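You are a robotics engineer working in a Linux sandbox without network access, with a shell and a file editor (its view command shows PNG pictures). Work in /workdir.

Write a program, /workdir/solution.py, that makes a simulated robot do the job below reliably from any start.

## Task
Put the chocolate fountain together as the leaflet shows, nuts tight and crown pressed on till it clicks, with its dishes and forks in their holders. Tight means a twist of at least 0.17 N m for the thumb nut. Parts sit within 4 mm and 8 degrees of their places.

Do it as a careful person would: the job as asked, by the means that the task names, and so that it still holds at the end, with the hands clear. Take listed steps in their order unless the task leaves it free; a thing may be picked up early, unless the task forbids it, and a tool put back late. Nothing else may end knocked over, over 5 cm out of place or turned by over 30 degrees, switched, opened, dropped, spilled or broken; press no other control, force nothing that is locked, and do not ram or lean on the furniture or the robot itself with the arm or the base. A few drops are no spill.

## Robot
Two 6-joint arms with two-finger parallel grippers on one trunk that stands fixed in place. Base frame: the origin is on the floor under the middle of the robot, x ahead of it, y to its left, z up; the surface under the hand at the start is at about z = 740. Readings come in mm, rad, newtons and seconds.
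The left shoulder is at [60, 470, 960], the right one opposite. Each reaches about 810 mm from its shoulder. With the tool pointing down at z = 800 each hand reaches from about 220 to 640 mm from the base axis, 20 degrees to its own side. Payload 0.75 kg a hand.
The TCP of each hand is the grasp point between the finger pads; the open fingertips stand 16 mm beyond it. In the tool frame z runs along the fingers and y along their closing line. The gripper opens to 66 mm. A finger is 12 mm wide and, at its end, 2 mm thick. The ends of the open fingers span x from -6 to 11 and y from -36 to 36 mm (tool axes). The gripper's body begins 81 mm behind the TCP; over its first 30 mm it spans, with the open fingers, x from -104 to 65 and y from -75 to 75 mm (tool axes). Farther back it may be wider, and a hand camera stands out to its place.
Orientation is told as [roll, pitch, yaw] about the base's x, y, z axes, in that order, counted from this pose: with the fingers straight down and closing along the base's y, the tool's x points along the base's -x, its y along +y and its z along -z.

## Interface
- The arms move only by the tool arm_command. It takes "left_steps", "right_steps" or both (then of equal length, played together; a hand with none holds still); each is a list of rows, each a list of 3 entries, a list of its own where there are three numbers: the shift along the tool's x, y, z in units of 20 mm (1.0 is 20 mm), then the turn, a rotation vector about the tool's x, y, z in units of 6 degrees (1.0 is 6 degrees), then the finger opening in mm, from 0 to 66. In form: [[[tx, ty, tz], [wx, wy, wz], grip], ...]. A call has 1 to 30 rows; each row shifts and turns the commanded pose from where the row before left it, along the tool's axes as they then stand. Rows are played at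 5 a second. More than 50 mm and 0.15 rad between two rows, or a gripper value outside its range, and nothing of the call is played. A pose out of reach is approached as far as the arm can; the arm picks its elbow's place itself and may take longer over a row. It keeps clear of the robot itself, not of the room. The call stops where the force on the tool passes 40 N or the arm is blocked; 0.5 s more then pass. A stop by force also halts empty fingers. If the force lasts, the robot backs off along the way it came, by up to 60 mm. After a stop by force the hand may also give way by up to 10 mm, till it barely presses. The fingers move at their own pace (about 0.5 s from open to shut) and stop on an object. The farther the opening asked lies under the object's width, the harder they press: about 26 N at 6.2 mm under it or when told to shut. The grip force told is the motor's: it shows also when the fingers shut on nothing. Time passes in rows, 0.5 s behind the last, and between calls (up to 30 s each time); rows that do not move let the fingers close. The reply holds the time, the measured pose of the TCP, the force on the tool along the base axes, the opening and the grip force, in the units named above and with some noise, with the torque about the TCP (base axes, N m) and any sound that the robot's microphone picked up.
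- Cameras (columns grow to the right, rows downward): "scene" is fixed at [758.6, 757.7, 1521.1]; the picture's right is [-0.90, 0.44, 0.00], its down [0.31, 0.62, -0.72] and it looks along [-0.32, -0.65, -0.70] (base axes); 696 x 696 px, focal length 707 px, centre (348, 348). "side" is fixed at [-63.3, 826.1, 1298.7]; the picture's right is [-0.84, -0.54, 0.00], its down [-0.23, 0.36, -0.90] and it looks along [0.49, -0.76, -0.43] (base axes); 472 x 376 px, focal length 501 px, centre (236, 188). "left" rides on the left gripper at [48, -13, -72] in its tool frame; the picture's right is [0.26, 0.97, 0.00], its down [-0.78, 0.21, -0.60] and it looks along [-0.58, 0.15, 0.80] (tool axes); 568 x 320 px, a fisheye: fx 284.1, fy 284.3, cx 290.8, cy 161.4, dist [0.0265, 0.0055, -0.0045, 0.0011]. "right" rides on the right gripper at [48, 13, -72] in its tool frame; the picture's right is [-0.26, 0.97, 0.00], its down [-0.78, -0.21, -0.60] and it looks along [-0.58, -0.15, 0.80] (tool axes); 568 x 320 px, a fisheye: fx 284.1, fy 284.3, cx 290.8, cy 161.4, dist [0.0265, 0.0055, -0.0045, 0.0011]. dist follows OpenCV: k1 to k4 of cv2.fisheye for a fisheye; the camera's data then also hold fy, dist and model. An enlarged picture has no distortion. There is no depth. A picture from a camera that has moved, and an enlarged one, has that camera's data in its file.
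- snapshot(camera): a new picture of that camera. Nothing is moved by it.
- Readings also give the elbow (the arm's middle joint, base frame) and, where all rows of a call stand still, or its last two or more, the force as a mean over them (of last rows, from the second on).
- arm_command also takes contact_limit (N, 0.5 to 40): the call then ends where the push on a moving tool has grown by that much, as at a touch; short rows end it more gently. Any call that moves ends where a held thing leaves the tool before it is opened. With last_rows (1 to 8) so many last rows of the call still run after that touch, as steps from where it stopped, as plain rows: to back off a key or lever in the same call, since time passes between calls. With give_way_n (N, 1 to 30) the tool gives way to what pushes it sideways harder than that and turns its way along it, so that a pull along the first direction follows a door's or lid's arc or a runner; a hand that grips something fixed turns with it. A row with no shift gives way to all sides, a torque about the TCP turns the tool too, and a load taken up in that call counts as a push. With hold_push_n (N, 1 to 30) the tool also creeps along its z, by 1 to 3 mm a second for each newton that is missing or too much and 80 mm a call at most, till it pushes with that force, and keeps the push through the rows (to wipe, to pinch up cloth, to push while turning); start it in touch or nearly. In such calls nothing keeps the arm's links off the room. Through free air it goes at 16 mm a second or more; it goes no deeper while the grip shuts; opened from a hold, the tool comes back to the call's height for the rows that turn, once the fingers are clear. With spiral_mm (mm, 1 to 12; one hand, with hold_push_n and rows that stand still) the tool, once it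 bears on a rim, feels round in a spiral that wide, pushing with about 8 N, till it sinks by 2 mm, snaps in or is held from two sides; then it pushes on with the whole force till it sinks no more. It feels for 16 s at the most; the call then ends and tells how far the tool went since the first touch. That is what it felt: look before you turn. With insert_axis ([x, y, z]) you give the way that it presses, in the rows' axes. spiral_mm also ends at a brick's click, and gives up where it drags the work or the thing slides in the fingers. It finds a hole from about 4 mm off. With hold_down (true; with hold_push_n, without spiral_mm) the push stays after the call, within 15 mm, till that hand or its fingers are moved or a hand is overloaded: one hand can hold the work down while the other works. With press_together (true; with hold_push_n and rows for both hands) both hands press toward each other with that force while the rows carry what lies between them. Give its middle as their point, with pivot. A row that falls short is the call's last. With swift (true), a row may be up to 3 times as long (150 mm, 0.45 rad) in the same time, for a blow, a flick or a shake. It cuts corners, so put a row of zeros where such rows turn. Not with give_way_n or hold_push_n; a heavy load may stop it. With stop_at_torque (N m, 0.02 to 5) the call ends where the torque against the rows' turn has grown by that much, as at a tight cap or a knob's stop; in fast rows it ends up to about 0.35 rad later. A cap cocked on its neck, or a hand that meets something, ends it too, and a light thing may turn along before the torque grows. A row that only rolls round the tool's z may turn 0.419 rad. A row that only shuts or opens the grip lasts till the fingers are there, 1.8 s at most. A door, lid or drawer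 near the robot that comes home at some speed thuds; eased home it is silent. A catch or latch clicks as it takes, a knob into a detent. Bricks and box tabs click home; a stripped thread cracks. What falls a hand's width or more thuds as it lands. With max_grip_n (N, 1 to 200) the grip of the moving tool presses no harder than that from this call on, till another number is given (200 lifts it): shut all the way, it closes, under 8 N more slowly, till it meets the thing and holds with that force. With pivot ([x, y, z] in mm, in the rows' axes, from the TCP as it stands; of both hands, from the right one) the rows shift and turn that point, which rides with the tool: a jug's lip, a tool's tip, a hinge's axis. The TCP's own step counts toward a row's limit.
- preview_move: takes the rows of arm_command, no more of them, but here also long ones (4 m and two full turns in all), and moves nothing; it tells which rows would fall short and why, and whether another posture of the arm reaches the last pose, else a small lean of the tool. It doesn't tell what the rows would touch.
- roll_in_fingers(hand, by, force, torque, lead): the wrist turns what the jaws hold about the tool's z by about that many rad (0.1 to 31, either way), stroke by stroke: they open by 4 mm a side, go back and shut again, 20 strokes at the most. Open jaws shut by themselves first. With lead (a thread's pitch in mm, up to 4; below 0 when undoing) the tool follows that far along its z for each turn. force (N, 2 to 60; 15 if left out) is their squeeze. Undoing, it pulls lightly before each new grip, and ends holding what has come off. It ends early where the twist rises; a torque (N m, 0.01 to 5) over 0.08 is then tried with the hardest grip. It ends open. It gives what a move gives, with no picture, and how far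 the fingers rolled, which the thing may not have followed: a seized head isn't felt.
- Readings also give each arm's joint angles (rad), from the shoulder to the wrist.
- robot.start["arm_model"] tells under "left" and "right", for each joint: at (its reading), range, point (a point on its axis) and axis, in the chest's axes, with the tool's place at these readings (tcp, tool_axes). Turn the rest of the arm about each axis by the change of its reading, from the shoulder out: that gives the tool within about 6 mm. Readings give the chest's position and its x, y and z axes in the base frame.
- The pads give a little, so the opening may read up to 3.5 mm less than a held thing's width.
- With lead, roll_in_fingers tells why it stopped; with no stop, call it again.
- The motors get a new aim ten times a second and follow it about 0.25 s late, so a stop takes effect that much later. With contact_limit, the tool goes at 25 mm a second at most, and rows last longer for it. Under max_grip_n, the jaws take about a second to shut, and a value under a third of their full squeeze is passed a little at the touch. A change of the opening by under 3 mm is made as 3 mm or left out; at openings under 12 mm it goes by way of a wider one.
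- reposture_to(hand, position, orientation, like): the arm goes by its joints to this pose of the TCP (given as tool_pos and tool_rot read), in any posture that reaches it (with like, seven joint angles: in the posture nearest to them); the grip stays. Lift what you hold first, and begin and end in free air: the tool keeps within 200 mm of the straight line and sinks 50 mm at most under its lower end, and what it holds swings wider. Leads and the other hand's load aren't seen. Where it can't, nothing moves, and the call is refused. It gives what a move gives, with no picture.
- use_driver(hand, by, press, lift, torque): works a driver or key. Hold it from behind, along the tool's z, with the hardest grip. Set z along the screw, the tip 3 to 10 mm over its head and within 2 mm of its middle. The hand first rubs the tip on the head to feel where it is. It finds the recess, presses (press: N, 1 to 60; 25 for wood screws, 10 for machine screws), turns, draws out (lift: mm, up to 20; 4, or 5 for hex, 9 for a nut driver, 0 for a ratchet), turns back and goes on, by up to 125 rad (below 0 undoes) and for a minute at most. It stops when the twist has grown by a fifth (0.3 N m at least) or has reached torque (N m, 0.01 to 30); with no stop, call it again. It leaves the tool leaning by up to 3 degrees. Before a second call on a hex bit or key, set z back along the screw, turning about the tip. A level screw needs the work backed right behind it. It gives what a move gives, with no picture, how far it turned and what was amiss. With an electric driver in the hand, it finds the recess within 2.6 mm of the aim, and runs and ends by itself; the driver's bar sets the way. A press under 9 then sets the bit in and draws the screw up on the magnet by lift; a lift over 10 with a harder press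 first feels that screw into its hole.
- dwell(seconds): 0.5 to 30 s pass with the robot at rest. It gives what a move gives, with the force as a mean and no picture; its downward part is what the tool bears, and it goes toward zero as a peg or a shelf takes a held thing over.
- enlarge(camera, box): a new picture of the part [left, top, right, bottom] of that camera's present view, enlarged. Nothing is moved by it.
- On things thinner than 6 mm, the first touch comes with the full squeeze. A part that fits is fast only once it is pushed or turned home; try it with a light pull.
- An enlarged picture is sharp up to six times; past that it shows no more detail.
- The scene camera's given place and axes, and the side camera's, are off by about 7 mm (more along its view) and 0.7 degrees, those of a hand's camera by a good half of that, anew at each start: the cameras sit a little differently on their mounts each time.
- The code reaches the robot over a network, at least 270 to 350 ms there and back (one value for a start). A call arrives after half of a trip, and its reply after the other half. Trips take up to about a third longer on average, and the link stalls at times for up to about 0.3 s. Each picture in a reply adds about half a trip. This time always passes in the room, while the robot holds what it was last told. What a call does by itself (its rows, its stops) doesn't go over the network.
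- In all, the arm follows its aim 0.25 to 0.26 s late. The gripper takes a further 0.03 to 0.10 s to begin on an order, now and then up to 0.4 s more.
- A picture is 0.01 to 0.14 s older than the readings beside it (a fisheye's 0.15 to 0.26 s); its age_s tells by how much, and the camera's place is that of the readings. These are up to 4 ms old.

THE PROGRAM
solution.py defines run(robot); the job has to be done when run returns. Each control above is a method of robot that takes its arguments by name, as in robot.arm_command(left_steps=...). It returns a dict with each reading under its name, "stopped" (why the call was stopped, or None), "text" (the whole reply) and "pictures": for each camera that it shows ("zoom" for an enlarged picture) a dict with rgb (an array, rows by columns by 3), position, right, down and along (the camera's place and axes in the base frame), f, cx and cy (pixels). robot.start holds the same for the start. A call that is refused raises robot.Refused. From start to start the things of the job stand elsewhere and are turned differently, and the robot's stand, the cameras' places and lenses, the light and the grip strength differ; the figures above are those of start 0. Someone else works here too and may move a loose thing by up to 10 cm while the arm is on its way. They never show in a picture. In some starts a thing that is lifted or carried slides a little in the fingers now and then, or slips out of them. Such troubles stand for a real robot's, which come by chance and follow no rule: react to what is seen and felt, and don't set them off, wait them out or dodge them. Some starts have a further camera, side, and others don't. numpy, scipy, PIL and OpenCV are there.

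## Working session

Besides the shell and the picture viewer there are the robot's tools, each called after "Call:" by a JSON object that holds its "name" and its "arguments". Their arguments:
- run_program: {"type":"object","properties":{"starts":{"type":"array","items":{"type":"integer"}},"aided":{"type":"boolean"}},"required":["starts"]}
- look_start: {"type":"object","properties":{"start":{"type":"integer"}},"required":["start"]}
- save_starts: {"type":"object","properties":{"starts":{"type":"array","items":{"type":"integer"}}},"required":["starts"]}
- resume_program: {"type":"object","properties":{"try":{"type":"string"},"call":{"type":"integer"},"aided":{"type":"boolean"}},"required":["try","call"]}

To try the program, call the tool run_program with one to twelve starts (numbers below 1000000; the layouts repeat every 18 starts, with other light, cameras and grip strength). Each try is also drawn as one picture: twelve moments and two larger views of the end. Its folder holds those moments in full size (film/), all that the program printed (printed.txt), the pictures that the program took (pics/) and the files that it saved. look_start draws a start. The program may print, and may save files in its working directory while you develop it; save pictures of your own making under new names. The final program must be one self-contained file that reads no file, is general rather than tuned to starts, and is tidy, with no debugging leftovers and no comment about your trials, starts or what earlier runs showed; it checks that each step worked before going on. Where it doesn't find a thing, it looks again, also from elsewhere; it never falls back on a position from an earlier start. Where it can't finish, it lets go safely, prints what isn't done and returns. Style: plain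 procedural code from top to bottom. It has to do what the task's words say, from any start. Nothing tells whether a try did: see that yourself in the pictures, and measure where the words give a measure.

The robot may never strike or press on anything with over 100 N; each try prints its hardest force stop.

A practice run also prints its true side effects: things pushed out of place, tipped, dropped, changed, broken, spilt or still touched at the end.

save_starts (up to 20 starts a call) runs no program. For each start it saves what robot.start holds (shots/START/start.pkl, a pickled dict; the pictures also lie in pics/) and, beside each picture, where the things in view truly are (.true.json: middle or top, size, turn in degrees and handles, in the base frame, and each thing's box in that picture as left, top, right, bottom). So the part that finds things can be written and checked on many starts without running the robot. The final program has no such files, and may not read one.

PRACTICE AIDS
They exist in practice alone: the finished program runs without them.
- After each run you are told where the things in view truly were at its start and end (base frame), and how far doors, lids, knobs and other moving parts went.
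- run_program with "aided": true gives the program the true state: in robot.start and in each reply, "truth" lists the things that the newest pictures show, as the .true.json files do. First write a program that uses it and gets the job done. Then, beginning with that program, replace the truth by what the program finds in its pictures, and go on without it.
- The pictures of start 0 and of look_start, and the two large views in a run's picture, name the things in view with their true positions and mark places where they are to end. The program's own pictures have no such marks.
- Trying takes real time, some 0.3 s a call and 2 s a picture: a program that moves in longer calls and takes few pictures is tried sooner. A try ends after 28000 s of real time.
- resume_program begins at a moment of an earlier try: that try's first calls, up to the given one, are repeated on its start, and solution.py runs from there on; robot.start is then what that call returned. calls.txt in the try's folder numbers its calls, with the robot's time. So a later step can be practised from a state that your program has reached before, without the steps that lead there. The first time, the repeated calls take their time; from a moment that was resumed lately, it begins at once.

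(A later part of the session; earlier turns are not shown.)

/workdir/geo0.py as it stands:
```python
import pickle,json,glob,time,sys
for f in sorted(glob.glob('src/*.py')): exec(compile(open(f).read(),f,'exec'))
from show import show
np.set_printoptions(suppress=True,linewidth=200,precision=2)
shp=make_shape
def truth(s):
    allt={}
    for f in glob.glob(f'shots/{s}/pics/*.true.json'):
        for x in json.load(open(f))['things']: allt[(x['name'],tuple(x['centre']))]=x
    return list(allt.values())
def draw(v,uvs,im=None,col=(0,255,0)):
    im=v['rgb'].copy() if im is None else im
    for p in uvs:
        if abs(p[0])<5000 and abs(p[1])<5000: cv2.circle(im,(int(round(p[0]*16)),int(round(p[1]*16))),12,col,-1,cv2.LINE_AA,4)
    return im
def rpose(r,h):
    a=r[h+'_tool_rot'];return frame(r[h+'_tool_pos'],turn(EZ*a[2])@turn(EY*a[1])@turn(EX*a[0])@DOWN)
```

```bash
cd /workdir && cat src/85_seating* src/88_fast* src/90_job*
```

```text
# ---------------------------------------------------------------- seating a held thing

def difference(pose, start, about):
    """The shift of a point and the turn about it that take one pose to another."""
    move = pose @ inverse(start)
    return np.append(carry(move, about) - about, turn_of(move[:3, :3]))


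def measure(thing, goal, hands=()):
    """Refine a thing's pose against the fountain's fixed parts, in all views that show it; tells whether they bear it out."""
    views = views_of(np.vstack([extent(thing, 25), extent(thing, 25, goal)]), hands)
    about, shape = thing["pose"][:3, 3], SHAPES[thing["name"]]
    spread = np.repeat([2, (0.5 if thing["name"] in SLENDER else 2) * RAD], 3)
    weight, pull, votes = np.diag(1 / spread ** 2), np.zeros(6), []
    for view in views:
        doubt = 2.5 if view["name"] in HANDS else 0.5
        wobble = [doubt] * 3 + [doubt / 300] * 3
        reaches = np.geomspace(max(doubt, 1.2), max(0.4, 1.5 / px_per_mm(view, about)), 4)
        scene = fit(fixed_parts(thing), np.eye(4), [view], wobble, about, reaches, loose_screens())
        if scene["found"] < 0.25 and scene["count"] > 100 and view["name"] not in HANDS:
            raise Trouble("the fountain is not where it was")
        if scene["found"] < 0.4:
            say("  scene fails", view["name"], scene["found"], scene["count"])
            scene.update(pose=np.eye(4), cov=np.diag(wobble) ** 2)
        note_scene(view, scene, thing)
        view["pose"] = inverse(scene["pose"]) @ view["pose"]
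        view["screens"] = [(s, inverse(scene["pose"]) @ pose) for s, pose in view["screens"]]
        own = fit([(shape, np.eye(4))], thing["pose"], [view], 1.5 * spread, about, np.append(3, reaches), thing_screens(thing))
        note("measure", thing, view, own)
        if own["found"] > 0.45 and own["count"] > 15:
            trust = np.linalg.inv(own["cov"] + scene["cov"])
            weight, pull = weight + trust, pull + trust @ difference(own["pose"], thing["pose"], about)
            votes.append(1 if view["name"] in HANDS else 3)
        elif own["found"] < 0.25 and own["count"] > 30 and thing["name"] == "fork":
            votes.append(-1)
    thing["pose"] = nudged(thing["pose"], np.linalg.solve(weight, pull), about)
    say("MEASURED", thing["name"], (thing["pose"] - goal)[:3, 3], thing["pose"][:2, 2] / RAD, votes)
    return sum(votes) > 0


def measure_held(hand, goal):
    thing = arms[hand]["holds"]
    if thing["name"] == "fork":
        find_swing(hand)
    seen = measure(thing, goal, [hand])
    if seen:
        thing["in hand"] = inverse(tool_pose(hand)) @ thing["pose"]
    return seen or find_in_hand(hand) and measure(thing, goal, [hand])


def tool_for(hand, pose, height=0.0):
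    """The tool's pose that puts the held thing some height above a pose."""
    return shifted(pose, EZ * height) @ inverse(arms[hand]["holds"]["in hand"])


def hover(hand, goal, height, slack, tries):
    settle(hand, tool_for(hand, goal, height), slack, arms[hand]["holds"]["in hand"][:3, 3], tries)


def carry_over(hand, goal, descent):
    """Carry the held thing to above a goal; gives the goal, turned about the vertical to suit the arm."""
    thing = arms[hand]["holds"]
    yaws = KINDS[thing["name"]]["yaws"]
    for _ in range(3):
        sat = thing["in hand"]
        costs = costs_round(hand, thing, goal, inverse(sat), descent, release_opening(thing)) + 0.15 * (yaws > 0)
        if thing["name"] in TWOFOLD:
            costs[np.abs(np.sin(yaws)) > 0.01] = np.inf
        if np.isinf(costs.min()):
            raise Trouble("the %s sits badly in the %s hand" % (thing["name"], hand))
        goal = turned(goal, EZ * yaws[costs.argmin()], carry(goal, SHAPES[thing["name"]]["middle"]))
        travel(hand, angles_for(hand, tool_for(hand, goal, descent)))
        find_in_hand(hand)
        if norm(difference(thing["in hand"], sat, PAD) * np.repeat([1, 60], 3)) < 4:
            break
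    return goal


def feel_in(hand, goal, rim, play):
    """Try lightly where a held thing slips over an edge that lies rim above its goal, the likeliest place first."""
    thing = arms[hand]["holds"]
    size = max(play, 0.75)
    places = move_grid((EX, 4, 0.2), (EY, 4, 0.2)) * size
    covers = np.exp(-1.1 * (norm(places[:, None] - places, axis=2) / size) ** 2)
    belief = 1 / (1 + (norm(places, axis=1) / size) ** 2) ** 2.5
    for _ in range({"fork": 2, "auger": 3}.get(thing["name"], 5)):
        aim = shifted(goal, places[(covers @ belief).argmax()])
        hover(hand, aim, rim + 2 + size, np.clip(play, 0.6, 1.3), 3)
        before = thing["pose"].copy()
        glide(hand, tool_for(hand, aim, rim - 7), 3, free=False)
        off = (thing["pose"] - goal)[:3, 3]
        say("peck aim", (aim - goal)[:2, 3], "hover", (before - goal)[:3, 3], "got", off, force(hand))
        if off[2] < rim - 3:
            return True
        belief *= 1 - 0.8 * np.exp(-(norm((places - off)[:, :2], axis=1) / play) ** 4)
    return False


def is_seated(thing, goal):
    off, loose = (thing["pose"] - goal)[:3, 3], thing["name"] in SLENDER
    return abs(off[2]) < 2 + loose and norm(off[:2]) < (5 if loose else 2.8) and lean_of(thing["pose"]) < (7.5 if loose else 3.5) * RAD


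def seat(hand, goal, descent, rim, play):
    """Bring the held thing from above over an edge that fits it with some play, and down to its goal."""
    thing = arms[hand]["holds"]
    for _ in range(4):
        if thing["name"] == "fork":
            show_fork(hand)
        goal = carry_over(hand, goal, descent)
        measure_held(hand, goal)
        glide(hand, tool_for(hand, goal, rim + 5), 8)
        hover(hand, goal, rim + 5, 1.5, 1)
        measure_held(hand, goal)
        if feel_in(hand, goal, rim, play):
            for _ in range(2):
                glide(hand, tool_for(hand, goal, -3), 4, free=False)
                if measure_held(hand, goal) and is_seated(thing, goal):
                    return goal
        glide(hand, tool_for(hand, goal, descent), 5, free=False)
        find_in_hand(hand)
    raise Trouble("the %s does not go home" % thing["name"])


def set_down(hand, spot):
    """Park the held thing on the mat or, if it is slender, in a hole."""
    thing = arms[hand]["holds"]
    if thing["name"] in SLENDER:
        seat(hand, spot, RISE + 5, 40, 2.5)
    else:
        spot = carry_over(hand, spot, 35)
        glide(hand, tool_for(hand, spot, 5), 6)
        hover(hand, spot, 5, 1.5, 1)
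        glide(hand, tool_for(hand, spot, -1), 3, free=False)
        thing["pose"] = upright(carry(thing["pose"], SHAPES[thing["name"]]["middle"]) * [1, 1, 0], yaw_of(thing["pose"]))
        thing["in hand"] = inverse(tool_pose(hand)) @ thing["pose"]
    let_go(hand)


# ---------------------------------------------------------------- nuts and crown

STIFFNESS = np.array([200, 260, 260, 80, 110, 15])
NUT_OPEN, NUT_SHUT, NUT_START, TIGHT = 31, 16, 84, 0.2


def nut_grip(nut, heading, nudge=0):
    x, y, z = nut["pose"][:3, 3] + nudge
    return upright((x, y, 0), heading * RAD) @ pinch(34, max(z + 5, 85))


def stroke_headings(hand, nut):
    """The headings of a clockwise stroke, in the gap between the bowl's rim and the tower and within the arm's reach."""
    headings = [h for h in np.arange(23, -24, -2) - 90 * SIDE[hand] if within_range(angles_for(hand, nut_grip(nut, h))) > 0.08]
    if len(headings) < 10:
        raise Trouble("the %s hand cannot turn its nut" % hand)
    return np.linspace(headings[0], headings[-1], 7)


def swing_round(hand, nut, headings, opening, free=False, nudge=0):
    """Swing the fingers about a nut's axis, more and more off it by a nudge; gives how far the joints end short of their goal."""
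    path = [angles_for(hand, nut_grip(nut, heading, nudge * min(k / 3, 1))) for k, heading in enumerate(headings[1:])]
    follow(hand, path, opening, free, rest=False)
    return path[-1] - arms[hand]["q"]


def stroke(hand, nut, back, forth, nudge):
    """Open and swing back, then grip the nut and swing it on; gives the twist that the wrist feels at the end."""
    miss = swing_round(hand, nut, back, NUT_OPEN)
    arms[hand]["aim"] = arms[hand]["aim"] - 0.3 * miss
    m0 = miss_of(hand, nut_grip(nut, back[-1]), CORNER)[0]
    end = swing_round(hand, nut, forth, NUT_SHUT, nudge=nudge)
    twist = -np.dot(link["reply"][hand + "_wrist_torque"], tool_pose(hand)[:3, 2])
    say('stroke', m0, miss_of(hand, nut_grip(nut, forth[-1]), CORNER)[0], 'w', arms[hand]['width'], 'lag %.1f tw %.2f' % (end[5] * 1000, twist), 'g', link['reply'][hand + '_grip_force'], [x[1] for x in tru('nut') if x[0][2] > 800])
    if abs(arms[hand]["width"] - KINDS["nut"]["width"]) > 3.5:
        raise Trouble("the %s hand has lost hold of its nut" % hand)
    return twist


def find_on_stud(hand, nut):
    view = look(hand, extent(nut, 6))
    best = seek([view], nut, nut["pose"], across(4), [1.5, 1.5, 1, 0.3 * RAD, 0.3 * RAD, 1e-4], 1.0)
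    note("screw", nut, view, best)
    if best["found"] < 0.5:
        raise Trouble("the %s nut is not seen on its stud" % hand)
    nut["pose"] = frame(best["pose"][:3, 3])


def tighten(hand, nut):
    """Run a nut down its stud, stroke by stroke, at last with short ones till the fingers slip; tells whether it felt tight."""
    headings = stroke_headings(hand, nut)
    travel(hand, angles_for(hand, backed(nut_grip(nut, headings[-1]), STAND_OFF)), NUT_OPEN)
    glide(hand, backed(nut_grip(nut, headings[-1]), 20), 8)
    find_on_stud(hand, nut)
    glide(hand, nut_grip(nut, headings[-1]), 5)
    for way in (-1, 1) * 3:
        swing_round(hand, nut, headings[::way], NUT_OPEN, True)
    twists, loaded, home = [], 0, nut["pose"][:3, 3]
    idle = nut.setdefault("idle twists", [0.0])
    for _ in range(24):
        height, at = nut["pose"][2, 3] - FLANGE_TOP, 6
        nudge = np.clip(0.5 * (home - nut["pose"][:3, 3]), -3, 3) * [1, 1, 0]
        short = height < 1.2 or loaded > 0
        for start, end in [(0, 3), (1, 4), (2, 5), (3, 6)] if short else [(0, 6)] * 6:
            twist, at = stroke(hand, nut, headings[start:at + 1][::-1], headings[start:end + 1], nudge * (not short)), end
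            twists.append(twist - np.mean(idle))
            if height > 3.5:
                idle.append(twist)
            elif not short and sum(twists[-2:]) > 0.24:
                break
        grip_at(hand, NUT_OPEN)
        find_on_stud(hand, nut)
        loaded = loaded + 1 if height <= 3.5 and np.mean(twists[-4 if short else -2:]) > 0.08 else 0
        tight = loaded >= 3 and sorted(twists[-8:])[-2] / np.cos(34 * RAD) > TIGHT
        if tight or loaded >= 7:
            glide(hand, backed(tool_pose(hand), STAND_OFF), 8)
            return tight
    raise Trouble("the %s nut does not run down its stud" % hand)


def press_home(hand, crown):
    """Press on the crown's top with shut fingers, harder and harder, until it clicks."""
    top = carry(crown["pose"], (0, 0, 46))
    out = top - carry(stand_of(hand), SHOULDER[hand])
    R = tool_axes(np.arctan2(out[1], out[0]), 42 * RAD)
    M = frame(top - R @ CORNER, R)
    grip_at(hand, 0)
    travel(hand, angles_for(hand, shifted(M, EZ * 25)))
    glide(hand, shifted(M, EZ * 6), 6)
    settle(hand, shifted(M, EZ * 6), 1, CORNER, 2)
    q = angles_for(hand, M)
    rest = q + lag(hand, q, 0)
    per_newton = -joint_rates(hand, q, carry(links(hand, q)[2], CORNER))[2] / 1000 / STIFFNESS
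    for push in (0, 5, 9, 13, 17, 21, 25, 29):
        send(hand, [rest + push * per_newton] * 2)
        say('press', push, carry(tool_pose(hand), CORNER) - top, force(hand))
        if has_clicked():
            break
    send(hand, [rest + push * per_newton * share for share in (0.7, 0.35, 0)])
    glide(hand, shifted(M, EZ * 30), 8)
    if not has_clicked():
        raise Trouble("the crown does not click")


def has_clicked():
    return "snap" in link["heard"] or "click" in link["heard"]


# ---------------------------------------------------------------- the job

def step(name, on, at, descent, rim, play):
    """A part's place on what carries it; it comes down from descent above, past an edge at rim with some play."""
    return {"name": name, "on": on, "at": at, "descent": descent, "rim": rim, "play": play, "thing": None, "finished": False}


STEPS = [step("bowl", "base", (0, 0, MOTOR_TOP), 35, 22, 0.55), step("tower", "base", (0, 0, MOTOR_TOP + 3), 35, 19, 0.55),
         *[step("nut", "base", (*p, NUT_START), 25, 8, 0.4) for p in STUDS], step("auger", "tower", (0, 0, 2.7), 182, 167, 1.5),
         step("large tier", "tower", (0, 0, 44.2), 158, 36, 1), step("medium tier", "tower", (0, 0, 80.2), 122, 36, 1),
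         step("small tier", "tower", (0, 0, 116.2), 86, 33, 1), step("crown", "tower", (0, 0, 160.2), 42, 10, 0.6),
         *[step("dish", "base", (*p, TRAY_TOP), 30, 8, 1.2) for p in RINGS],
         *[step("fork", "base", (*SOCKETS[k], TRAY_TOP), 55, 40, 2.5) for k in (2, 3, 1, 0)]]


def goal_of(step):
    return frame(carry(named(step["on"])[0]["pose"], step["at"]))


def plan_for(thing, goal, descent):
    """The cost, grasp, place and hand of a thing's next move, and whether it leads straight to the goal."""
    plan = plan_direct(thing, goal, descent)
    return (*plan, True) if plan[0] < CRAMPED else (*plan_relay(thing, goal, descent), False)


def choose(step):
    """The thing to go to a step's place: the fork that is easiest to bring, else the one that lies farthest to that side."""
    survey(step["name"])
    free = [t for t in named(step["name"]) if not t.get("done")]
    if not free:
        raise Trouble("the %s is not to be found" % step["name"])
    if step["name"] != "fork":
        return max(free, key=lambda t: t["pose"][1, 3] * np.sign(step["at"][1]))
    goal, fallen = goal_of(step), [t for t in free if has_fallen(t)]
    costs = [plan_direct(t, goal, step["descent"])[0] for t in fallen or free]
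    if min(costs) >= CRAMPED:
        costs = [plan_relay(t, goal, step["descent"])[0] for t in fallen or free]
    return (fallen or free)[int(np.argmin(costs))]


def inspect(thing):
    """Find out what matters for the grasp: how a thing leans in its hole, how it is turned, or how a nut lies."""
    name = thing["name"]
    if name in SLENDER and not has_fallen(thing):
        for hand in HANDS:
            park(hand)
        find_lean(thing)
    elif name in TWOFOLD and not is_tipped(thing) or name == "nut" and carry(thing["pose"], SHAPES[name]["middle"])[2] < 16:
        look_from_above(thing)


def put_in_place(step):
    """Fetch a part, by way of a parking spot if no hand can do it at once, and seat it."""
    thing, goal = choose(step), goal_of(step)
    for _ in range(4):
        inspect(thing)
        plan = plan_for(thing, goal, step["descent"])
        if plan[0] >= CRAMPED:
            break
        _, grasp, spot, hand, direct = plan
        say("PLAN", step["name"], hand, "direct" if direct else "relay", "%.1f" % plan[0], thing["pose"][:3, 3], spot[:3, 3])
        take(hand, thing, grasp)
        if direct:
            link["heard"] = ""
            goal = seat(hand, goal, step["descent"], step["rim"], step["play"])
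            let_go(hand)
            if thing["name"] == "fork":
                find_lean(thing, [hand])
            if not measure(thing, goal, [hand]):
                forget(thing)
                raise Trouble("the %s is not seen in its place" % thing["name"])
            if not is_seated(thing, goal):
                raise Trouble("the %s has not stayed in its place" % thing["name"])
            thing.update(done=True, landmark=thing["name"] in TWOFOLD)
            step.update(thing=thing, hand=hand)
            return
        set_down(hand, spot)
    raise Trouble("no hand can bring the %s to its place" % step["name"])


def work_on(step):
    follow_base()
    if step["thing"] is None:
        put_in_place(step)
        checkpoint("%02dp" % [s is step for s in STEPS].index(True))
    if step["name"] == "nut":
        hand = "left" if step["at"][1] > 0 else "right"
        if not tighten(hand, step["thing"]):
            print("The %s nut is as tight as the fingers can make it, which may be too little." % hand)
        park(hand)
        follow_base()
        for name in TWOFOLD:
            measure(named(name)[0], named(name)[0]["pose"])
    if step["name"] == "crown" and not has_clicked():
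        press_home(step["hand"], step["thing"])
    park(step["hand"])
    step["finished"] = True


def put_aside(hand):
    """Set the held thing down on the easiest free spot."""
    thing = arms[hand]["holds"]
    spots = free_spots(thing)
    costs = [costs_round(hand, thing, spot, inverse(thing["in hand"]), RISE, release_opening(thing)).min() for spot in spots]
    if min(costs, default=np.inf) == np.inf:
        raise Trouble("there is no place to put the %s down" % thing["name"])
    set_down(hand, spots[int(np.argmin(costs))])


def put_down_here(hand):
    """Lower the held thing as far as there is room, and let it go."""
    thing, M, points, blocks = arms[hand]["holds"], tool_pose(hand), riding_points(hand), obstacles(hand)
    while clearance(hand, angles_for(hand, M), points, blocks) > 2 and within_range(angles_for(hand, M)) > -0.05:
        M = shifted(M, -2 * EZ)
    glide(hand, M, 6, free=False)
    forget(thing)
    let_go(hand)


def free_hand(hand, put_down):
    """After a mishap: put down what a hand still holds, draw it back and park it."""
    arm = arms[hand]
    if arm["holds"] is not None and not is_holding(hand):
        lose(hand)
    if arm["holds"] is not None:
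        put_down(hand)
    if clearance(hand, arm["q"], riding_points(hand), obstacles(hand)) < 15:
        grip_at(hand, max(arm["width"] + 7, 33))
        glide(hand, backed(tool_pose(hand), 50), 8)
    park(hand)


def clear_hands():
    for hand in arms:
        for put_down in (put_aside, put_aside, put_down_here, let_go):
            try:
                free_hand(hand, put_down)
                break
            except Exception as trouble:
                say("CLEARING", hand, trouble)


def assemble():
    for step in STEPS:
        for _ in range(6):
            try:
                if not step["finished"]:
                    work_on(step)
                    checkpoint("%02d" % [s is step for s in STEPS].index(True))
                break
            except Exception as trouble:
                say("TROUBLE", trouble)
                clear_hands()
        else:
            return


def run(robot):
    try:
        get_bearings(robot)
        checkpoint("cal")
        assemble()
    except Exception as trouble:
        print("Stopped:", trouble)
    clear_hands()
    undone = [step["name"] for step in STEPS if not step["finished"]]
    print("Not done: " + ", ".join(undone) if undone else "The fountain is complete.")
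```

```bash
cd /workdir && cat build.py ed.py off.py && ls dev && cat dev/common.py dev/full.py dev/res.py 2>/dev/null
```

```text
import glob,sys,base64,os
s=''.join(open(f).read() for f in sorted(glob.glob('src/*.py')))
if len(sys.argv)>1:
    s+='\n\n'+open('dev/lib.py').read()
    for a in sys.argv[1:]:
        if a.endswith('.pkl'): s+='\nSTATE=%r\n'%base64.b64encode(open(a,'rb').read())
        else: s+='\n\n'+open(f'dev/{a}.py').read()
open('solution.py','w').write(s)
compile(s,'solution.py','exec')
def sub(f,a,b):
    import glob
    f=glob.glob('src/%s*'%f)[0] if '/' not in f else f
    s=open(f).read(); assert s.count(a)==1,(f,a,s.count(a))
    open(f,'w').write(s.replace(a,b))
def func(f,name,new):
    import glob,re
    f=glob.glob('src/%s*'%f)[0] if '/' not in f else f
    s=open(f).read(); a=s.index('def %s('%name); m=re.search(r'\n\n\n(?=\S)',s[a:]); b=a+m.start()+1 if m else len(s)
    open(f,'w').write(s[:a]+new.strip('\n')+'\n'+s[b:] if new.strip() else s[:a]+s[b+2:])
# offline helpers: fake calibrated arms
exec(open('geo0.py').read())
def fake(base=(515,30)):
    for hand in HANDS:
        m=frame([48.4,-13.1*SIDE[hand],-72.5],turn(np.array([-31.14,-23.87,72.47] if hand=='left' else [-25.83,-33.38,100.84])*RAD))
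        arms[hand]={"stand":frame((-base[0],-base[1],-752)),"errors":np.zeros(22),"cov":np.diag(ERROR_SPREAD**2),"grip":66.,"holds":None,"mount":m,"q":PARKED[hand],"width":66.,
        "sag": np.array([0, -0.026, -0.012, 0, 0, 0]), "rub": np.array([0.003, 0.021, 0.011, 0.003, 0.003, 0.003])}
    room['pose']=np.eye(4);things.clear();things.extend({"name": name, "pose": frame(p), "landmark": True} for name, p in (("base", (0, 0, 0)), ("rack", (145, 0, 0))))
NAMES = {'fountain bowl': 'bowl', 'fountain tower': 'tower', 'fountain auger': 'auger', 'large fountain tier': 'large tier', 'medium fountain tier': 'medium tier',
         'small fountain tier': 'small tier', 'sprinkle dish': 'dish', 'dipping fork': 'fork', 'thumb nut': 'nut', 'fountain crown': 'crown'}
def layout(s):
    T=truth(s);B=np.array([x['centre'] for x in T if x['name']=='fountain base'][0],float);B[2]=752;fake(B[:2])
    for x in T:
        if x['name'] in NAMES:
            p=np.array(x['centre'])-B;p[2]=0 if p[0]>-214 else -12
            things.append({'name':NAMES[x['name']],'pose':upright(p,(x['yaw']+90)*RAD)})
def load_views(run):
    out=[]
    for d in pickle.load(open(run+'/views.pkl','rb')):
        rgb=cv2.imdecode(d['png'],-1);v=dict(d['view'],rgb=rgb,soft=16*np.sqrt(cv2.GaussianBlur(rgb.astype(np.float32),(0,0),0.9)+12),things=d['things'],t=d['t']);out.append(v)
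    return out
def overlay(v,parts,screens=(),gam=.75):
    im=(255*(v['rgb']/255)**gam).astype(np.uint8)
    for k,(s,M) in enumerate(parts): draw(v,seen_edges(v,s,M,list(screens)+[p for i,p in enumerate(parts) if i!=k])[1],im)
    return im
def iter_views(run,keep=lambda d:True):
    for d in stream('runs/'+run+'/views.pkl'):
        if keep(d):
            rgb=cv2.imdecode(d['png'],-1);yield dict(d['view'],rgb=rgb,soft=16*np.sqrt(cv2.GaussianBlur(rgb.astype(np.float32),(0,0),0.9)+12),things=d['things'],t=d['t'])
def cp(p):
    a,t,c,n,_,*more=pickle.load(open('runs/'+p+'.pkl','rb'));arms.update(a);things[:]=t;cameras.update(c);room.update(more[2] if len(more)>2 else {});return more
def set_things(v): things[:]=[{'name':n,'pose':p,'landmark':n in('base','rack') or (n in TWOFOLD and norm(p[:2,3])<3 and p[2,3]<75)} for n,p in v['things']]

def stream(p):
    with open(p,'rb') as f:
        while True:
            try: yield from pickle.load(f)
            except EOFError: return
d1.py
d2.py
d3.py
d4.py
d5.py
d6.py
d7.py
drop.py
full.py
lib.py
noside.py
probe.py
res.py
x1.py
x2.py
x3.py
brief()
def main(robot):
    DEV["troubles"] = 4
    job(robot)
brief()
def main(robot):
    import json
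    cfg = json.load(open('/workdir/resume.json'))
    restore(robot, cfg['cp']); read(robot.start) if 'left_tool_pos' in robot.start else None
    if 'exec' in cfg: exec(open(cfg['exec']).read(), globals())
    DEV['troubles'] = cfg.get('troubles', 0)
    del STEPS[cfg.get('last', 99) + 1:]
    try: assemble()
    finally: checkpoint('end')
    if cfg.get('clear', True): clear_hands()
    print('undone', [s['name'] for s in STEPS if not s['finished']])
```

```bash
cd /workdir && cat t38.py t39.py show.py; ls shots | wc -l; ls runs | tail -30; df -h /workdir | tail -1
```

```text
exec(open('off.py').read())
fake()
cams=[]
for s in range(18):
    st=pickle.load(open('shots/%d/start.pkl'%s,'rb'))
    cams+=[(n,np.array(p['position'])-[515,30,752]) for n,p in st['pictures'].items() if n not in HANDS]
for r in glob.glob('runs/04*/cp_cal.pkl')+glob.glob('runs/037*/cp_cal.pkl'):
    c=pickle.load(open(r,'rb'))[2]
    cams+=[(n,p['pose'][:3,3]) for n,p in c.items() if n not in HANDS]
for r in ('040_start504','040_start516'):
    for v in iter_views(r,lambda d:d['id']==0): cams.append(('scene',v['pose'][:3,3]-[515,30,0]))
P=move_grid((EX,150,50),(EY,200,50),(EZ,100,100))+EZ*100
Q=move_grid((EX,200,50),(EY,450,50))
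for hand in ["left"]:
    C=[(.25,-.45,1.85,1.5),(.25,-.85,2.3,1.45),(.25,-.8,2.4,1.3),(.6,-.8,2.4,1.3),(0,-.8,2.4,1.3),(1.2,-.45,1.85,1.5),(1.2,-.8,2.4,1.3)]
    R=[]
    for w,a,b,c in C:
        arms[hand]['q']=np.array([w,a,b,0,c,0]);sc=arm_screens(hand,False)
        R.append([hidden_in({'pose':frame(e)},P,sc).mean()+.5*hidden_in({'pose':frame(e)},Q,sc).mean() for n,e in cams])
        print(hand,(w,a,b,c),'tcp',links(hand,arms[hand]['q'])[2][:3,3].round(),'elbow',links(hand,arms[hand]['q'])[0][2].round(),'scene mean %.3f max %.2f side mean %.3f max %.2f'%tuple(f([r for r,(n,e) in zip(R[-1],cams) if n==k]) for k in('scene','side') for f in(np.mean,np.max)), 'clear %.0f'%clearance(hand,arms[hand]['q'],hand_points(hand,66),obstacles(hand,other_arm=False)))
    R=np.array(R);print('best per cam: mean',R.min(0).mean(),'max',R.min(0).max())

S=np.array([n=='scene' for n,e in cams])
for ks in ((0,1),(0,2),(0,2,6),(0,2,5)): print(ks,np.sort(R[list(ks)].min(0)[S])[-6:])
exec(open('off.py').read())
cp('040_start507/cp_10')
f=min(named('fork'),key=lambda t:t['pose'][1,3]);f['pose']=frame([148.76,2.58,.2],turn(swing(EZ,unit(np.array([-2.12*RAD,-4.5*RAD,1])))))
goal=frame((64,-124,12))
c,g,_,h=plan_direct(f,goal,55);print(c,h)
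f['pose']=frame([146.28,1.5,.94],turn(swing(EZ,unit(np.array([-.57*RAD,-2.45*RAD,1])))))
for M in (f['pose']@g,shifted(turned(f['pose']@g,swing(f['pose'][:3,2],EZ),carry(f['pose'],EZ*18)),EZ*51)):
    q=angles_for(h,M);print(q,M[:3,3],within_range(q),clearance(h,q,hand_points(h,11),obstacles(h,[f])))
import pickle,sys,numpy as np
from PIL import Image,ImageDraw
def show(ps,out,cols,size=None,gam=1,labels=None):
    ims=[Image.fromarray((255*(p/255.)**gam).astype(np.uint8)) for p in ps]
    if size: ims=[i.resize((size,int(size*i.height/i.width)),Image.LANCZOS) for i in ims]
    w=max(i.width for i in ims);h=max(i.height for i in ims)
    W=Image.new('RGB',(w*cols,h*((len(ims)+cols-1)//cols)))
    for k,i in enumerate(ims):
        W.paste(i,((k%cols)*w,(k//cols)*h))
        if labels: ImageDraw.Draw(W).text(((k%cols)*w+3,(k//cols)*h+3),str(labels[k]),fill=(255,255,0))
    W.save(out)
if __name__=='__main__':
    P=pickle.load(open(sys.argv[1],'rb'));idx=eval(sys.argv[2])
    show([P[i]['rgb'] for i in idx],sys.argv[6] if len(sys.argv)>6 else 'pics/m1.png',int(sys.argv[3]),int(sys.argv[4]) or None,float(sys.argv[5]),['%d %s'%(i,P[i]['tag']) for i in idx])
18
037_start46
037_start58
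037_start65
037_start77
037_start85
037_start97
038_start0
038_start1
038_start13
038_start17
038_start2
038_start3
038_start4
038_start5
038_start6
038_start7
038_start8
038_start9
040_start110
040_start112
040_start115
040_start118
040_start122
040_start124
040_start504
040_start505
040_start507
040_start513
040_start516
040_start521
/dev/vda        252G   14G   69G  17% /
```

```bash
cd /workdir && cat dev/lib.py dev/noside.py dev/drop.py; cat dev/full.py; time python3 t38.py
```

```text
import pickle, time, os, sys, base64, re
np.set_printoptions(suppress=True, linewidth=200, precision=2)
DEV = {'n': 0, 'calls': 0, 'views': 0, 'verbose': False}
LOG = open('log.txt', 'w')
def now(): return link['reply']['time_s']
class Enough(BaseException): pass
def say(*a):
    print('[%.0f]' % now(), *a, file=LOG, flush=True)
    if a[0] in ('TROUBLE', 'CLEARING') and not isinstance(a[-1], Trouble):
        import traceback; traceback.print_exc(file=LOG); print('BUG', repr(a[-1]))
    if a[0] == 'CLEARING': print('[%.0f] clearing' % now(), str(a[2])[:90])
    if a[0] == 'TROUBLE':
        print('[%.0f]' % now(), str(a[1])[:90])
        say('  at', *[(h, arms[h]['q'], tool_pose(h)[:3, 3], force(h), arms[h]['width']) for h in HANDS if h + '_ft_force' in link['reply']])
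        DEV['troubles'] = DEV.get('troubles', 99) - 1
        if DEV['troubles'] < 0: checkpoint('trouble'); raise Enough
def ptxt(M): return '%s lean %s yaw %.2f' % (M[:3, 3], M[:2, 2] / RAD, yaw_of(M) / RAD)
def draw(im, uvs, col=(0, 255, 0)):
    for p in uvs:
        if abs(p[0]) < 5000 and abs(p[1]) < 5000: cv2.circle(im, (int(round(p[0] * 16)), int(round(p[1] * 16))), 12, col, -1, cv2.LINE_AA, 4)
    return im
def snap(view, parts, tag, screens=()):
    im = (255 * (view['rgb'] / 255) ** 0.75).astype(np.uint8)
    for k, (s, M) in enumerate(parts): draw(im, seen_edges(view, s, M, list(screens) + [p for i, p in enumerate(parts) if i != k])[1])
    DEV['n'] += 1; os.makedirs('ov', exist_ok=True)
    cv2.imwrite('ov/%03d_%s_%s.jpg' % (DEV['n'], view.get('name'), tag.replace(' ', '_')), im[..., ::-1])
_look = look
def look(name, points=None):
    v = _look(name, points)
    v['id'] = DEV['views']; DEV['views'] += 1
    with open('views.pkl', 'ab') as f:
        pickle.dump([{'id': v['id'], 't': now(), 'name': name, 'png': cv2.imencode('.png', v['rgb'])[1], 'view': {k: x for k, x in v.items() if k not in ('rgb', 'soft')},
                      'things': [(t['name'], t['pose'].copy()) for t in things]}], f)
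    return v
_find_camera = find_camera
def find_camera(view, doubt):
    b = _find_camera(view, doubt)
    if b and not DEV['verbose']: pass
    elif b: say('cam', view['name'], 'v%d' % view['id'], 'found %.2f n %d' % (b['found'], b['count']), 'shift', carry(b['pose'], [0, 0, 70]) - [0, 0, 70], turn_of(b['pose'][:3, :3]) / RAD)
    else: say('cam', view['name'], 'v%d' % view['id'], 'FAILED')
    snap(view, fixed_parts(), 'cam', loose_screens())
    return b
class Counting:
    def __init__(s, robot): 
        s.r = robot; s.start = robot.start; s.Refused = robot.Refused
        if 500 <= int(re.findall(r'\d+', os.getcwd())[-1]) < 1000: s.start['pictures'].pop('side', None)
    def __getattr__(s, k):
        f = getattr(s.r, k)
        def g(**kw):
            r = f(**kw); DEV['calls'] += 1; DEV['truth'] = r.get('truth', [])
            odd = [l for l in r['text'].split('\n') if l and not re.match(r'(time_s|left_|right_|chest |(left|right) joints allow|truth|stopped|stops so far)', l)]
            if odd and k not in ('enlarge', 'snapshot'): print('   TEXT', [l[:160] for l in odd], file=LOG)
            return r
        return g
def checkpoint(tag):
    cams = {k: {a: b for a, b in v.items() if not isinstance(a, tuple) and a != 'soft'} for k, v in cameras.items()}
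    pickle.dump((arms, things, cams, DEV['calls'], link['reply']['time_s'], STEPS, link['heard'], room, last_seen), open('cp_%s.pkl' % tag, 'wb')); say('CHECKPOINT', tag, 'call', DEV['calls'])
def restore(robot, path):
    a, t, c, n, _, *more = pickle.load(open(path, 'rb'))
    if more:
        for mine, old in zip(STEPS, more[0]): mine.update({k: v for k, v in old.items() if k in ('thing', 'finished', 'hand', 'before')})
        link['heard'] = more[1]
    if len(more) > 2: room.update(more[2]); last_seen.update(more[3])
    arms.update(a); things.extend(t); cameras.update(c); link['robot'] = robot; DEV['calls'] = n
    link['reply'] = {'time_s': _}
NAMES = {'fountain bowl': 'bowl', 'fountain tower': 'tower', 'fountain auger': 'auger', 'large fountain tier': 'large tier', 'medium fountain tier': 'medium tier',
         'small fountain tier': 'small tier', 'sprinkle dish': 'dish', 'dipping fork': 'fork', 'thumb nut': 'nut', 'fountain crown': 'crown'}
def things_from_truth(start):
    import json, glob
    T = {}
    for f in glob.glob('/workdir/shots/%d/pics/*.true.json' % (start % 18)):
        for x in json.load(open(f))['things']: T[x['name'], tuple(x['centre'])] = x
    B = np.array([x['centre'] for x in T.values() if x['name'] == 'fountain base'][0], float); B[2] = 752
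    for x in T.values():
        if x['name'] in NAMES:
            n = NAMES[x['name']]; p = np.array(x['centre']) - B; p[2] = 0
            things.append({'name': n, 'pose': upright(p, (x['yaw'] + 90) * RAD)})
job = run
def run(robot):
    try: main(Counting(robot))
    except Enough: print('ENOUGH')
def rep(tag, thing, vb):
    view, b = vb
    say(tag, view['name'], 'v%d' % view['id'], 'found %.2f n %d' % (b['found'], b['count']), ptxt(b['pose']), 'sd', np.sqrt(np.diag(b['cov']))[:3], np.sqrt(np.diag(b['cov']))[3:] / RAD)
    snap(view, [(SHAPES[thing['name']], b['pose'])], tag, thing_screens(thing))
def force(h): return np.array(link['reply'][h + '_ft_force'])
def note(tag, thing, view, b): rep(tag + ' ' + thing['name'], thing, (view, b))
def ext(t, cam='scene'):
    v = look(cam, extent(t, 15)); rep('ext', t, (v, fit([(SHAPES[t['name']], np.eye(4))], t['pose'], [v], [3, 3, 3, .05, .05, .05], screens=thing_screens(t))))
def note_scene(view, b, thing):
    c = thing['pose'][:3, 3]
    say('  scene', view['name'], 'found %.2f n %d' % (b['found'], b['count']), carry(b['pose'], c) - c, 'sd', np.sqrt(np.diag(b['cov']))[:3])
    snap(view, [(s, b['pose'] @ M) for s, M in fixed_parts(thing)], 'scene', loose_screens())
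def brief(on=True):
    global note, note_scene
    def note(tag, thing, view, b):
        if tag != 'measure' or b['found'] < .6: say(tag, thing['name'], view['name'], 'o%d %.2f n%d' % (DEV['n'] + 1, b['found'], b['count']), ptxt(b['pose']))
        snap(view, [(SHAPES[thing['name']], b['pose'])], tag, thing_screens(thing))
    def note_scene(view, b, thing): pass
def tq(h): return np.array(link['reply'][h+'_wrist_torque'])
def heading_of(M): return np.arctan2(-M[0,1],M[1,1])
def tru(name):
    return [{k:v for k,v in x.items() if k not in('box','name','size')} for x in link['reply'].get('truth',[]) if name in x['name']]
def tru(name):
    return [(x['centre'], x['yaw'], x['tilt'], x['foot_top_z']) for x in link['reply'].get('truth',[]) if name in x['name']]
def jt(h):
    q=arms[h]['q'];M=links(h,q)[2];J=joint_rates(h,q,M[:3,3]);r=link['reply']
    return J[:3].T@np.array(r[h+'_ft_force'])/1000+J[3:].T@np.array(r[h+'_wrist_torque'])
cameras['side']['known']=False
brief()
def drop_test(step, rng, recs):
    global follow
    name = step['name']
    for h in HANDS: park(h)
    follow_base()
    fixed = [n for n in cameras if n not in HANDS]
    before = [look(n)['id'] for n in fixed]; old = [tuple(x['centre']) for x in DEV['truth']]
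    goal = frame(np.array(step['at']) + (EZ * 73 if step['on'] == 'tower' else 0))
    free = [t for t in named(name) if not t.get('done')]
    thing = free[rng.integers(len(free))] if name == 'fork' else max(free, key=lambda t: t['pose'][1, 3] * np.sign(step['at'][1]))
    inspect(thing)
    plan = plan_for(thing, goal, step['descent'])
    if plan[0] >= CRAMPED: return say('no plan', name)
    _, grasp, spot, hand, direct = plan
    say('PLAN', name, hand, direct)
    take(hand, thing, grasp)
    real = follow
    def cut(h, path, *a, **k):
        if h != hand: return real(h, path, *a, **k)
        n = int(rng.uniform(0, 1) * (len(path) - 3)) + 1
        real(h, path[:n], rest=False, free=False)
        DEV['at'] = thing['pose'].copy(); lose(h)
        real(h, path[n:n + 3], KINDS[name]['opening'], free=False)
        raise Trouble('dropped')
    follow = cut
    try: carry_over(hand, spot, step['descent'] if direct else 55)
    except Trouble as t: say('end', t)
    finally: follow = real
    if arms[hand]['holds'] is not None: return clear_hands()
    clear_hands()
    after = [look(n)['id'] for n in fixed]; T = list(DEV['truth'])
    p = last_seen[name] * [1, 1, 0] + 20 * EZ
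    over = look(hand_over(p, 370), around(p, 190))['id']; T += DEV['truth']
    B = np.array([x['centre'] for x in T if x['name'] == 'fountain base'][0]); B[2] = 752
    known = [carry(t['pose'], SHAPES[name]['middle']) for t in named(name)]
    mine = [x for x in T if NAMES.get(x['name']) == name and all(norm(np.array(x['centre']) - B - k) > 14 for k in known + DEV.setdefault('junk', []))]
    rec = dict(name=name, before=before, after=after, over=over, at=DEV['at'], truth=None, last=last_seen[name], arms=pickle.loads(pickle.dumps(arms)))
    LOOSE[name] = LOOSE.get(name, 9) - 1
    if mine:
        x = mine[0]; c = np.array(x['centre']) - B
        rec['truth'] = dict(x, c=c)
        say('FELL', name, 'from', DEV['at'][:3, 3], 'to', c, 'tilt', x['tilt'], 'yaw', x['yaw'])
        if c[2] > -20:
            P = around(c, SHAPES[name]['size'] + 30)
            rec['close'] = [v['id'] for v in views_of(P, [hand_over(c, 290)])]
            r = SHAPES[name]['size']; j = 'junk%d' % len(recs); DEV['junk'].append(c)
            SHAPES[j] = make_shape((0, 0, 0), 1, bulk=[block(r * (0.3 if x['tilt'] < 10 and name == 'tower' else 0.85), -12, x['foot_top_z'][1] - 752)])
            things.append({'name': j, 'pose': frame(c * [1, 1, 0])})
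    else: say('FELL', name, 'from', DEV['at'][:3, 3], 'unseen')
    recs.append(rec)
def main(robot):
    n = int(re.findall(r'\d+', os.getcwd())[-1]); rng = np.random.default_rng(n); recs = []
    get_bearings(robot); survey(); checkpoint('cal')
    order = [[1, 2, 3, 8, 4, 9, 0], [2, 4, 3, 5, 6, 7, 8, 9, 11, 12], [1, 2, 11, 10, 9, 8, 7]][n % 3]
    try:
        for k in [[], [0, 1], [0]][n % 3]:
            for _ in range(3):
                try: work_on(STEPS[k]); break
                except Trouble as t: say('TROUBLE', t); clear_hands()
        for k in order:
            for _ in range(2):
                try: survey(); drop_test(STEPS[k], rng, recs); break
                except Trouble as t: say('TROUBLE', t); clear_hands()
    finally: pickle.dump(recs, open('recs.pkl', 'wb'))
brief()
def main(robot):
    DEV["troubles"] = 4
    job(robot)
left (0.25, -0.45, 1.85, 1.5) tcp [ 318.  536. 1113.] elbow [ -14.  451. 1256.] scene mean 0.140 max 1.21 side mean 0.075 max 0.52 clear 57
left (0.25, -0.85, 2.3, 1.45) tcp [ 215.  509. 1045.] elbow [-120.  424. 1203.] scene mean 0.039 max 0.49 side mean 0.295 max 0.92 clear 57
left (0.25, -0.8, 2.4, 1.3) tcp [ 229.  513. 1009.] elbow [-108.  427. 1212.] scene mean 0.035 max 0.47 side mean 0.366 max 1.01 clear 57
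left (0.6, -0.8, 2.4, 1.3) tcp [ 204.  568. 1009.] elbow [ -83.  372. 1212.] scene mean 0.029 max 0.38 side mean 0.391 max 1.08 clear 57
left (0, -0.8, 2.4, 1.3) tcp [ 234.  470. 1009.] elbow [-114.  470. 1212.] scene mean 0.041 max 0.53 side mean 0.360 max 0.92 clear 57
left (1.2, -0.45, 1.85, 1.5) tcp [ 157.  718. 1113.] elbow [  32.  398. 1256.] scene mean 0.037 max 0.73 side mean 0.270 max 1.22 clear 57
left (1.2, -0.8, 2.4, 1.3) tcp [ 123.  632. 1009.] elbow [  -3.  308. 1212.] scene mean 0.023 max 0.92 side mean 0.501 max 1.22 clear 57
best per cam: mean 0.0311123249719741 max 0.5044555834029518
(0, 1) [0.13 0.14 0.14 0.19 0.39 0.49]
(0, 2) [0.12 0.12 0.13 0.13 0.36 0.47]
(0, 2, 6) [0.   0.   0.   0.02 0.04 0.13]
(0, 2, 5) [0.01 0.01 0.03 0.13 0.36 0.47]
real	0m1.997s
user	0m1.533s
sys	0m0.183s
```

```bash
cd /workdir && ls runs/040_start110 | head -40; cat runs/040_start110/printed.txt | head; grep -h "MEASURED fork" runs/040_start{110,112,115,118,122,124}/log.txt | tail -60
```

```text
calls.txt
cp_00.pkl
cp_00p.pkl
cp_01.pkl
cp_01p.pkl
cp_02.pkl
cp_02p.pkl
cp_03.pkl
cp_03p.pkl
cp_04.pkl
cp_04p.pkl
cp_05.pkl
cp_05p.pkl
cp_06.pkl
cp_06p.pkl
cp_07.pkl
cp_07p.pkl
cp_08.pkl
cp_08p.pkl
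cp_09.pkl
cp_09p.pkl
cp_10.pkl
cp_10p.pkl
cp_11.pkl
cp_11p.pkl
cp_12.pkl
cp_12p.pkl
cp_13.pkl
cp_13p.pkl
cp_14.pkl
cp_14p.pkl
cp_cal.pkl
film
film.png
log.txt
ov
pics
printed.txt
solution.py
views.pkl
The fountain is complete.
[1931] MEASURED fork [ 2.85  1.54 58.45] [-0.45  0.26] [3, 1, 3]
[1938] MEASURED fork [ 1.38  0.08 47.44] [ 0.16 -0.25] [3, 1, 3]
[1948] MEASURED fork [-0.15  0.1   1.21] [-0.58  0.18] [1, 3]
[1956] MEASURED fork [ 0.91 -0.33  0.38] [-2.96  2.09] [3, 1, 3]
[1602] MEASURED fork [-4.12 -1.24 52.46] [ 0.42 -0.35] [3, 1, 3]
[1608] MEASURED fork [ 0.39  0.41 45.63] [0.11 0.06] [3, 1, 3]
[1617] MEASURED fork [-0.3   0.07 -0.12] [0.3  0.13] [3, 1, 3]
[1678] MEASURED fork [ 2.   -0.89 48.88] [0.37 0.61] [1]
[1684] MEASURED fork [ 0.57 -1.88 44.14] [0.08 0.29] [1]
[1698] MEASURED fork [ 1.28 -0.28 -0.68] [-0.18 -0.23] [1]
[1706] MEASURED fork [ 1.11 -0.98 -1.34] [-0.99  3.65] [1]
[1756] MEASURED fork [-0.52  1.42 53.48] [ 0.24 -0.45] [3, 1, 3]
[1764] MEASURED fork [-1.66  0.44 44.32] [ 0.1  -0.15] [3, 1, 3]
[1777] MEASURED fork [0.43 0.21 0.37] [ 0.61 -0.04] [3, 1, 3]
[1785] MEASURED fork [ 0.71 -0.43 -0.11] [ 0.1  -0.26] [3, 1, 3]
[1851] MEASURED fork [-0.27  2.03 55.37] [-0.54 -0.57] [3, 1, 3]
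[1859] MEASURED fork [ 0.12 -0.84 45.84] [-0.01  0.36] [3, 1, 3]
[1868] MEASURED fork [-0.21 -2.34 -1.24] [0.45 0.81] [3, 1, 3]
[1876] MEASURED fork [-0.62 -1.59  0.46] [2.11 2.55] [3, 1, 3]
[1942] MEASURED fork [-3.41 -1.94 52.34] [ 0.09 -0.01] [3, 1]
[1947] MEASURED fork [ 0.82  0.53 46.07] [-0.29 -0.19] [3, 1]
[1986] MEASURED fork [-3.77 -2.17 56.37] [ 0.06 -0.47] [3, 1]
[1992] MEASURED fork [ 1.42  0.88 45.75] [-0.4   0.04] [1]
[2002] MEASURED fork [ 0.01 -0.16  0.03] [0.19 0.47] [1]
[2010] MEASURED fork [-0.17  2.28  0.18] [-0.64 -3.83] [1, 3]
[1683] MEASURED fork [ 2.11 -1.01 55.71] [-0.35 -0.05] [3, 1]
[1689] MEASURED fork [ 1.2  -1.16 42.22] [0.05 0.31] [3, 1]
[1700] MEASURED fork [ 0.17 -0.57 -0.07] [0.01 0.56] [3, 1]
[1708] MEASURED fork [-0.35 -0.3   0.08] [2.93 1.46] [3, 1]
[1784] MEASURED fork [-0.43 -3.19 53.21] [-0.93  3.06] [3, 1, 3]
[1791] MEASURED fork [-0.95  0.49 44.71] [ 0.08 -0.15] [3, 1, 3]
[1800] MEASURED fork [-0.3   0.54  0.69] [ 0.35 -1.  ] [3, 1, 3]
[1857] MEASURED fork [ 0.59  1.47 53.96] [-0.1  -0.44] [3, 1, 3]
[1864] MEASURED fork [-1.23 -1.49 42.77] [0.04 0.15] [3, 1, 3]
[1877] MEASURED fork [ 1.23 -2.6   0.96] [-0.12  0.32] [3, 1, 3]
[1885] MEASURED fork [0.16 0.13 0.85] [-0.9 -2.6] [3, 1, 3]
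[1944] MEASURED fork [ 1.94  0.   54.74] [-0.58 -0.29] [3, 1, 3]
[1952] MEASURED fork [ 0.64  0.79 45.39] [-0.11  0.05] [3, 1, 3]
[1962] MEASURED fork [ 0.41 -0.05  0.82] [0.24 0.06] [3, 1, 3]
[1970] MEASURED fork [ 0.67 -0.06  0.7 ] [-0.21  0.26] [3, 1, 3]
[2017] MEASURED fork [ 3.77  0.42 54.3 ] [-0.49  0.3 ] [3, 3]
[2022] MEASURED fork [-3.96  2.67 43.32] [-0.09 -0.22] [3, 1, 3]
[2034] MEASURED fork [0.93 0.48 0.42] [-0.18 -0.26] [3, 1, 3]
[2041] MEASURED fork [1.18 0.06 0.5 ] [-4.1  1. ] [3, 1, 3]
[1653] MEASURED fork [-0.82  0.19 54.98] [ 0.43 -0.23] [3, 1]
[1661] MEASURED fork [ 2.96  0.69 48.2 ] [-0.39  0.28] [3, 1, 3]
[1673] MEASURED fork [-0.18 -1.11 -0.05] [0.51 0.32] [3, 1, 3]
[1681] MEASURED fork [ 0.28 -0.41  0.48] [1.27 0.76] [3, 1, 3]
[1738] MEASURED fork [ 0.31 -1.41 50.12] [ 0.75 -0.55] [3, 1]
[1743] MEASURED fork [ 1.86  0.46 47.17] [-0.09  0.34] [3, 1]
[1754] MEASURED fork [ 0.18 -0.08  0.03] [ 0.28 -0.59] [3, 1]
[1762] MEASURED fork [0.61 0.73 0.42] [-3.67 -1.77] [3, 1, 3]
[1818] MEASURED fork [-0.8  -1.51 51.98] [0.06 0.2 ] [3, 1, 3]
[1824] MEASURED fork [ 0.89  0.55 46.97] [0.06 0.12] [3, 1, 3]
[1842] MEASURED fork [ 0.77 -0.33  0.25] [-0.02 -0.16] [3, 1, 3]
[1850] MEASURED fork [ 0.56 -1.12 -0.44] [-1.86  3.73] [1, 3]
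[1898] MEASURED fork [ 2.16  0.77 57.26] [-0.61 -0.03] [1, 3]
[1906] MEASURED fork [-0.63  1.27 42.64] [ 0.1  -0.28] [1, 3]
[1917] MEASURED fork [0.17 0.38 0.3 ] [ 0.05 -0.14] [1, 3]
[1925] MEASURED fork [ 0.64  0.19 -0.55] [-3.46  0.36] [3, 1, 3]
```

View /workdir/shots/3/pics/000_scene.png

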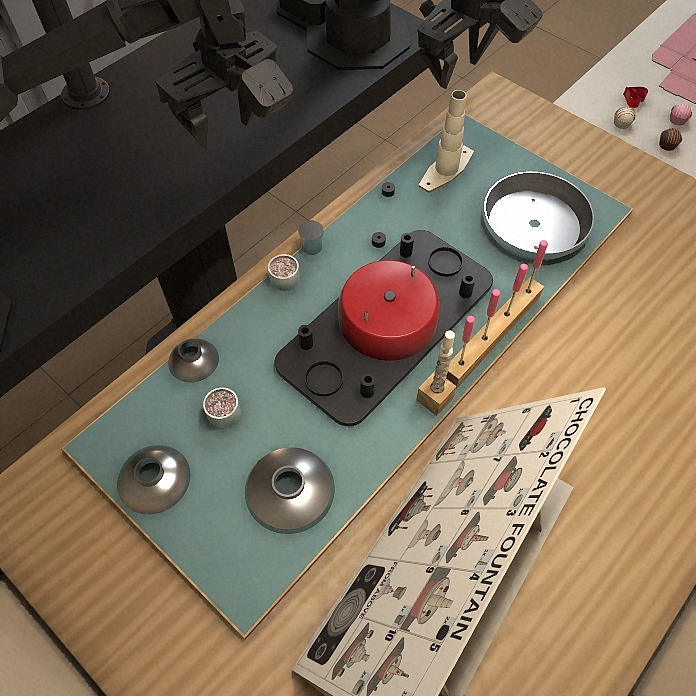

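```bash
cd /workdir && ls start0 start0/pics && cat start0/pics/000_scene.json | head -c 1500; echo; python3 -c "
from PIL import Image
im=Image.open('start0/pics/000_scene.png');print(im.size)
im.crop((200,180,560,520)).resize((1080,1020),Image.LANCZOS).save('pics/m1.png')"; python3 -c "
import json;d=json.load(open('shots/0/pics/000_scene.true.json'));print(d.keys());print([x for x in d['things'] if 'fork' in x['name']][:2]);print({k:v for k,v in d.items() if k!='things'})"
```

```text
start0:
pics

start0/pics:
000_left.json
000_left.png
000_right.json
000_right.png
000_scene.json
000_scene.png
000_side.json
000_side.png
{"position": [758.6, 757.7, 1521.1], "right": [-0.8974, 0.4412, 0.0], "down": [0.3068, 0.624, -0.7187], "along": [-0.3171, -0.645, -0.6953], "f": 707.3, "cx": 348.0, "cy": 348.0, "age_s": 0.028}
(696, 696)
dict_keys(['time_s', 'things'])
[{'name': 'dipping fork', 'centre': [658.0, 208.0, 831.0], 'size': [12.0, 12.0, 158.0], 'yaw': -90.0, 'tilt': 2, 'foot_top_z': [752.0, 910.0], 'box': [200, 404, 218, 478]}, {'name': 'dipping fork', 'centre': [660.0, 150.0, 831.0], 'size': [12.0, 12.0, 158.0], 'yaw': -90.0, 'tilt': 0, 'foot_top_z': [752.0, 910.0], 'box': [182, 373, 202, 444]}]
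{'time_s': 0.0}
```

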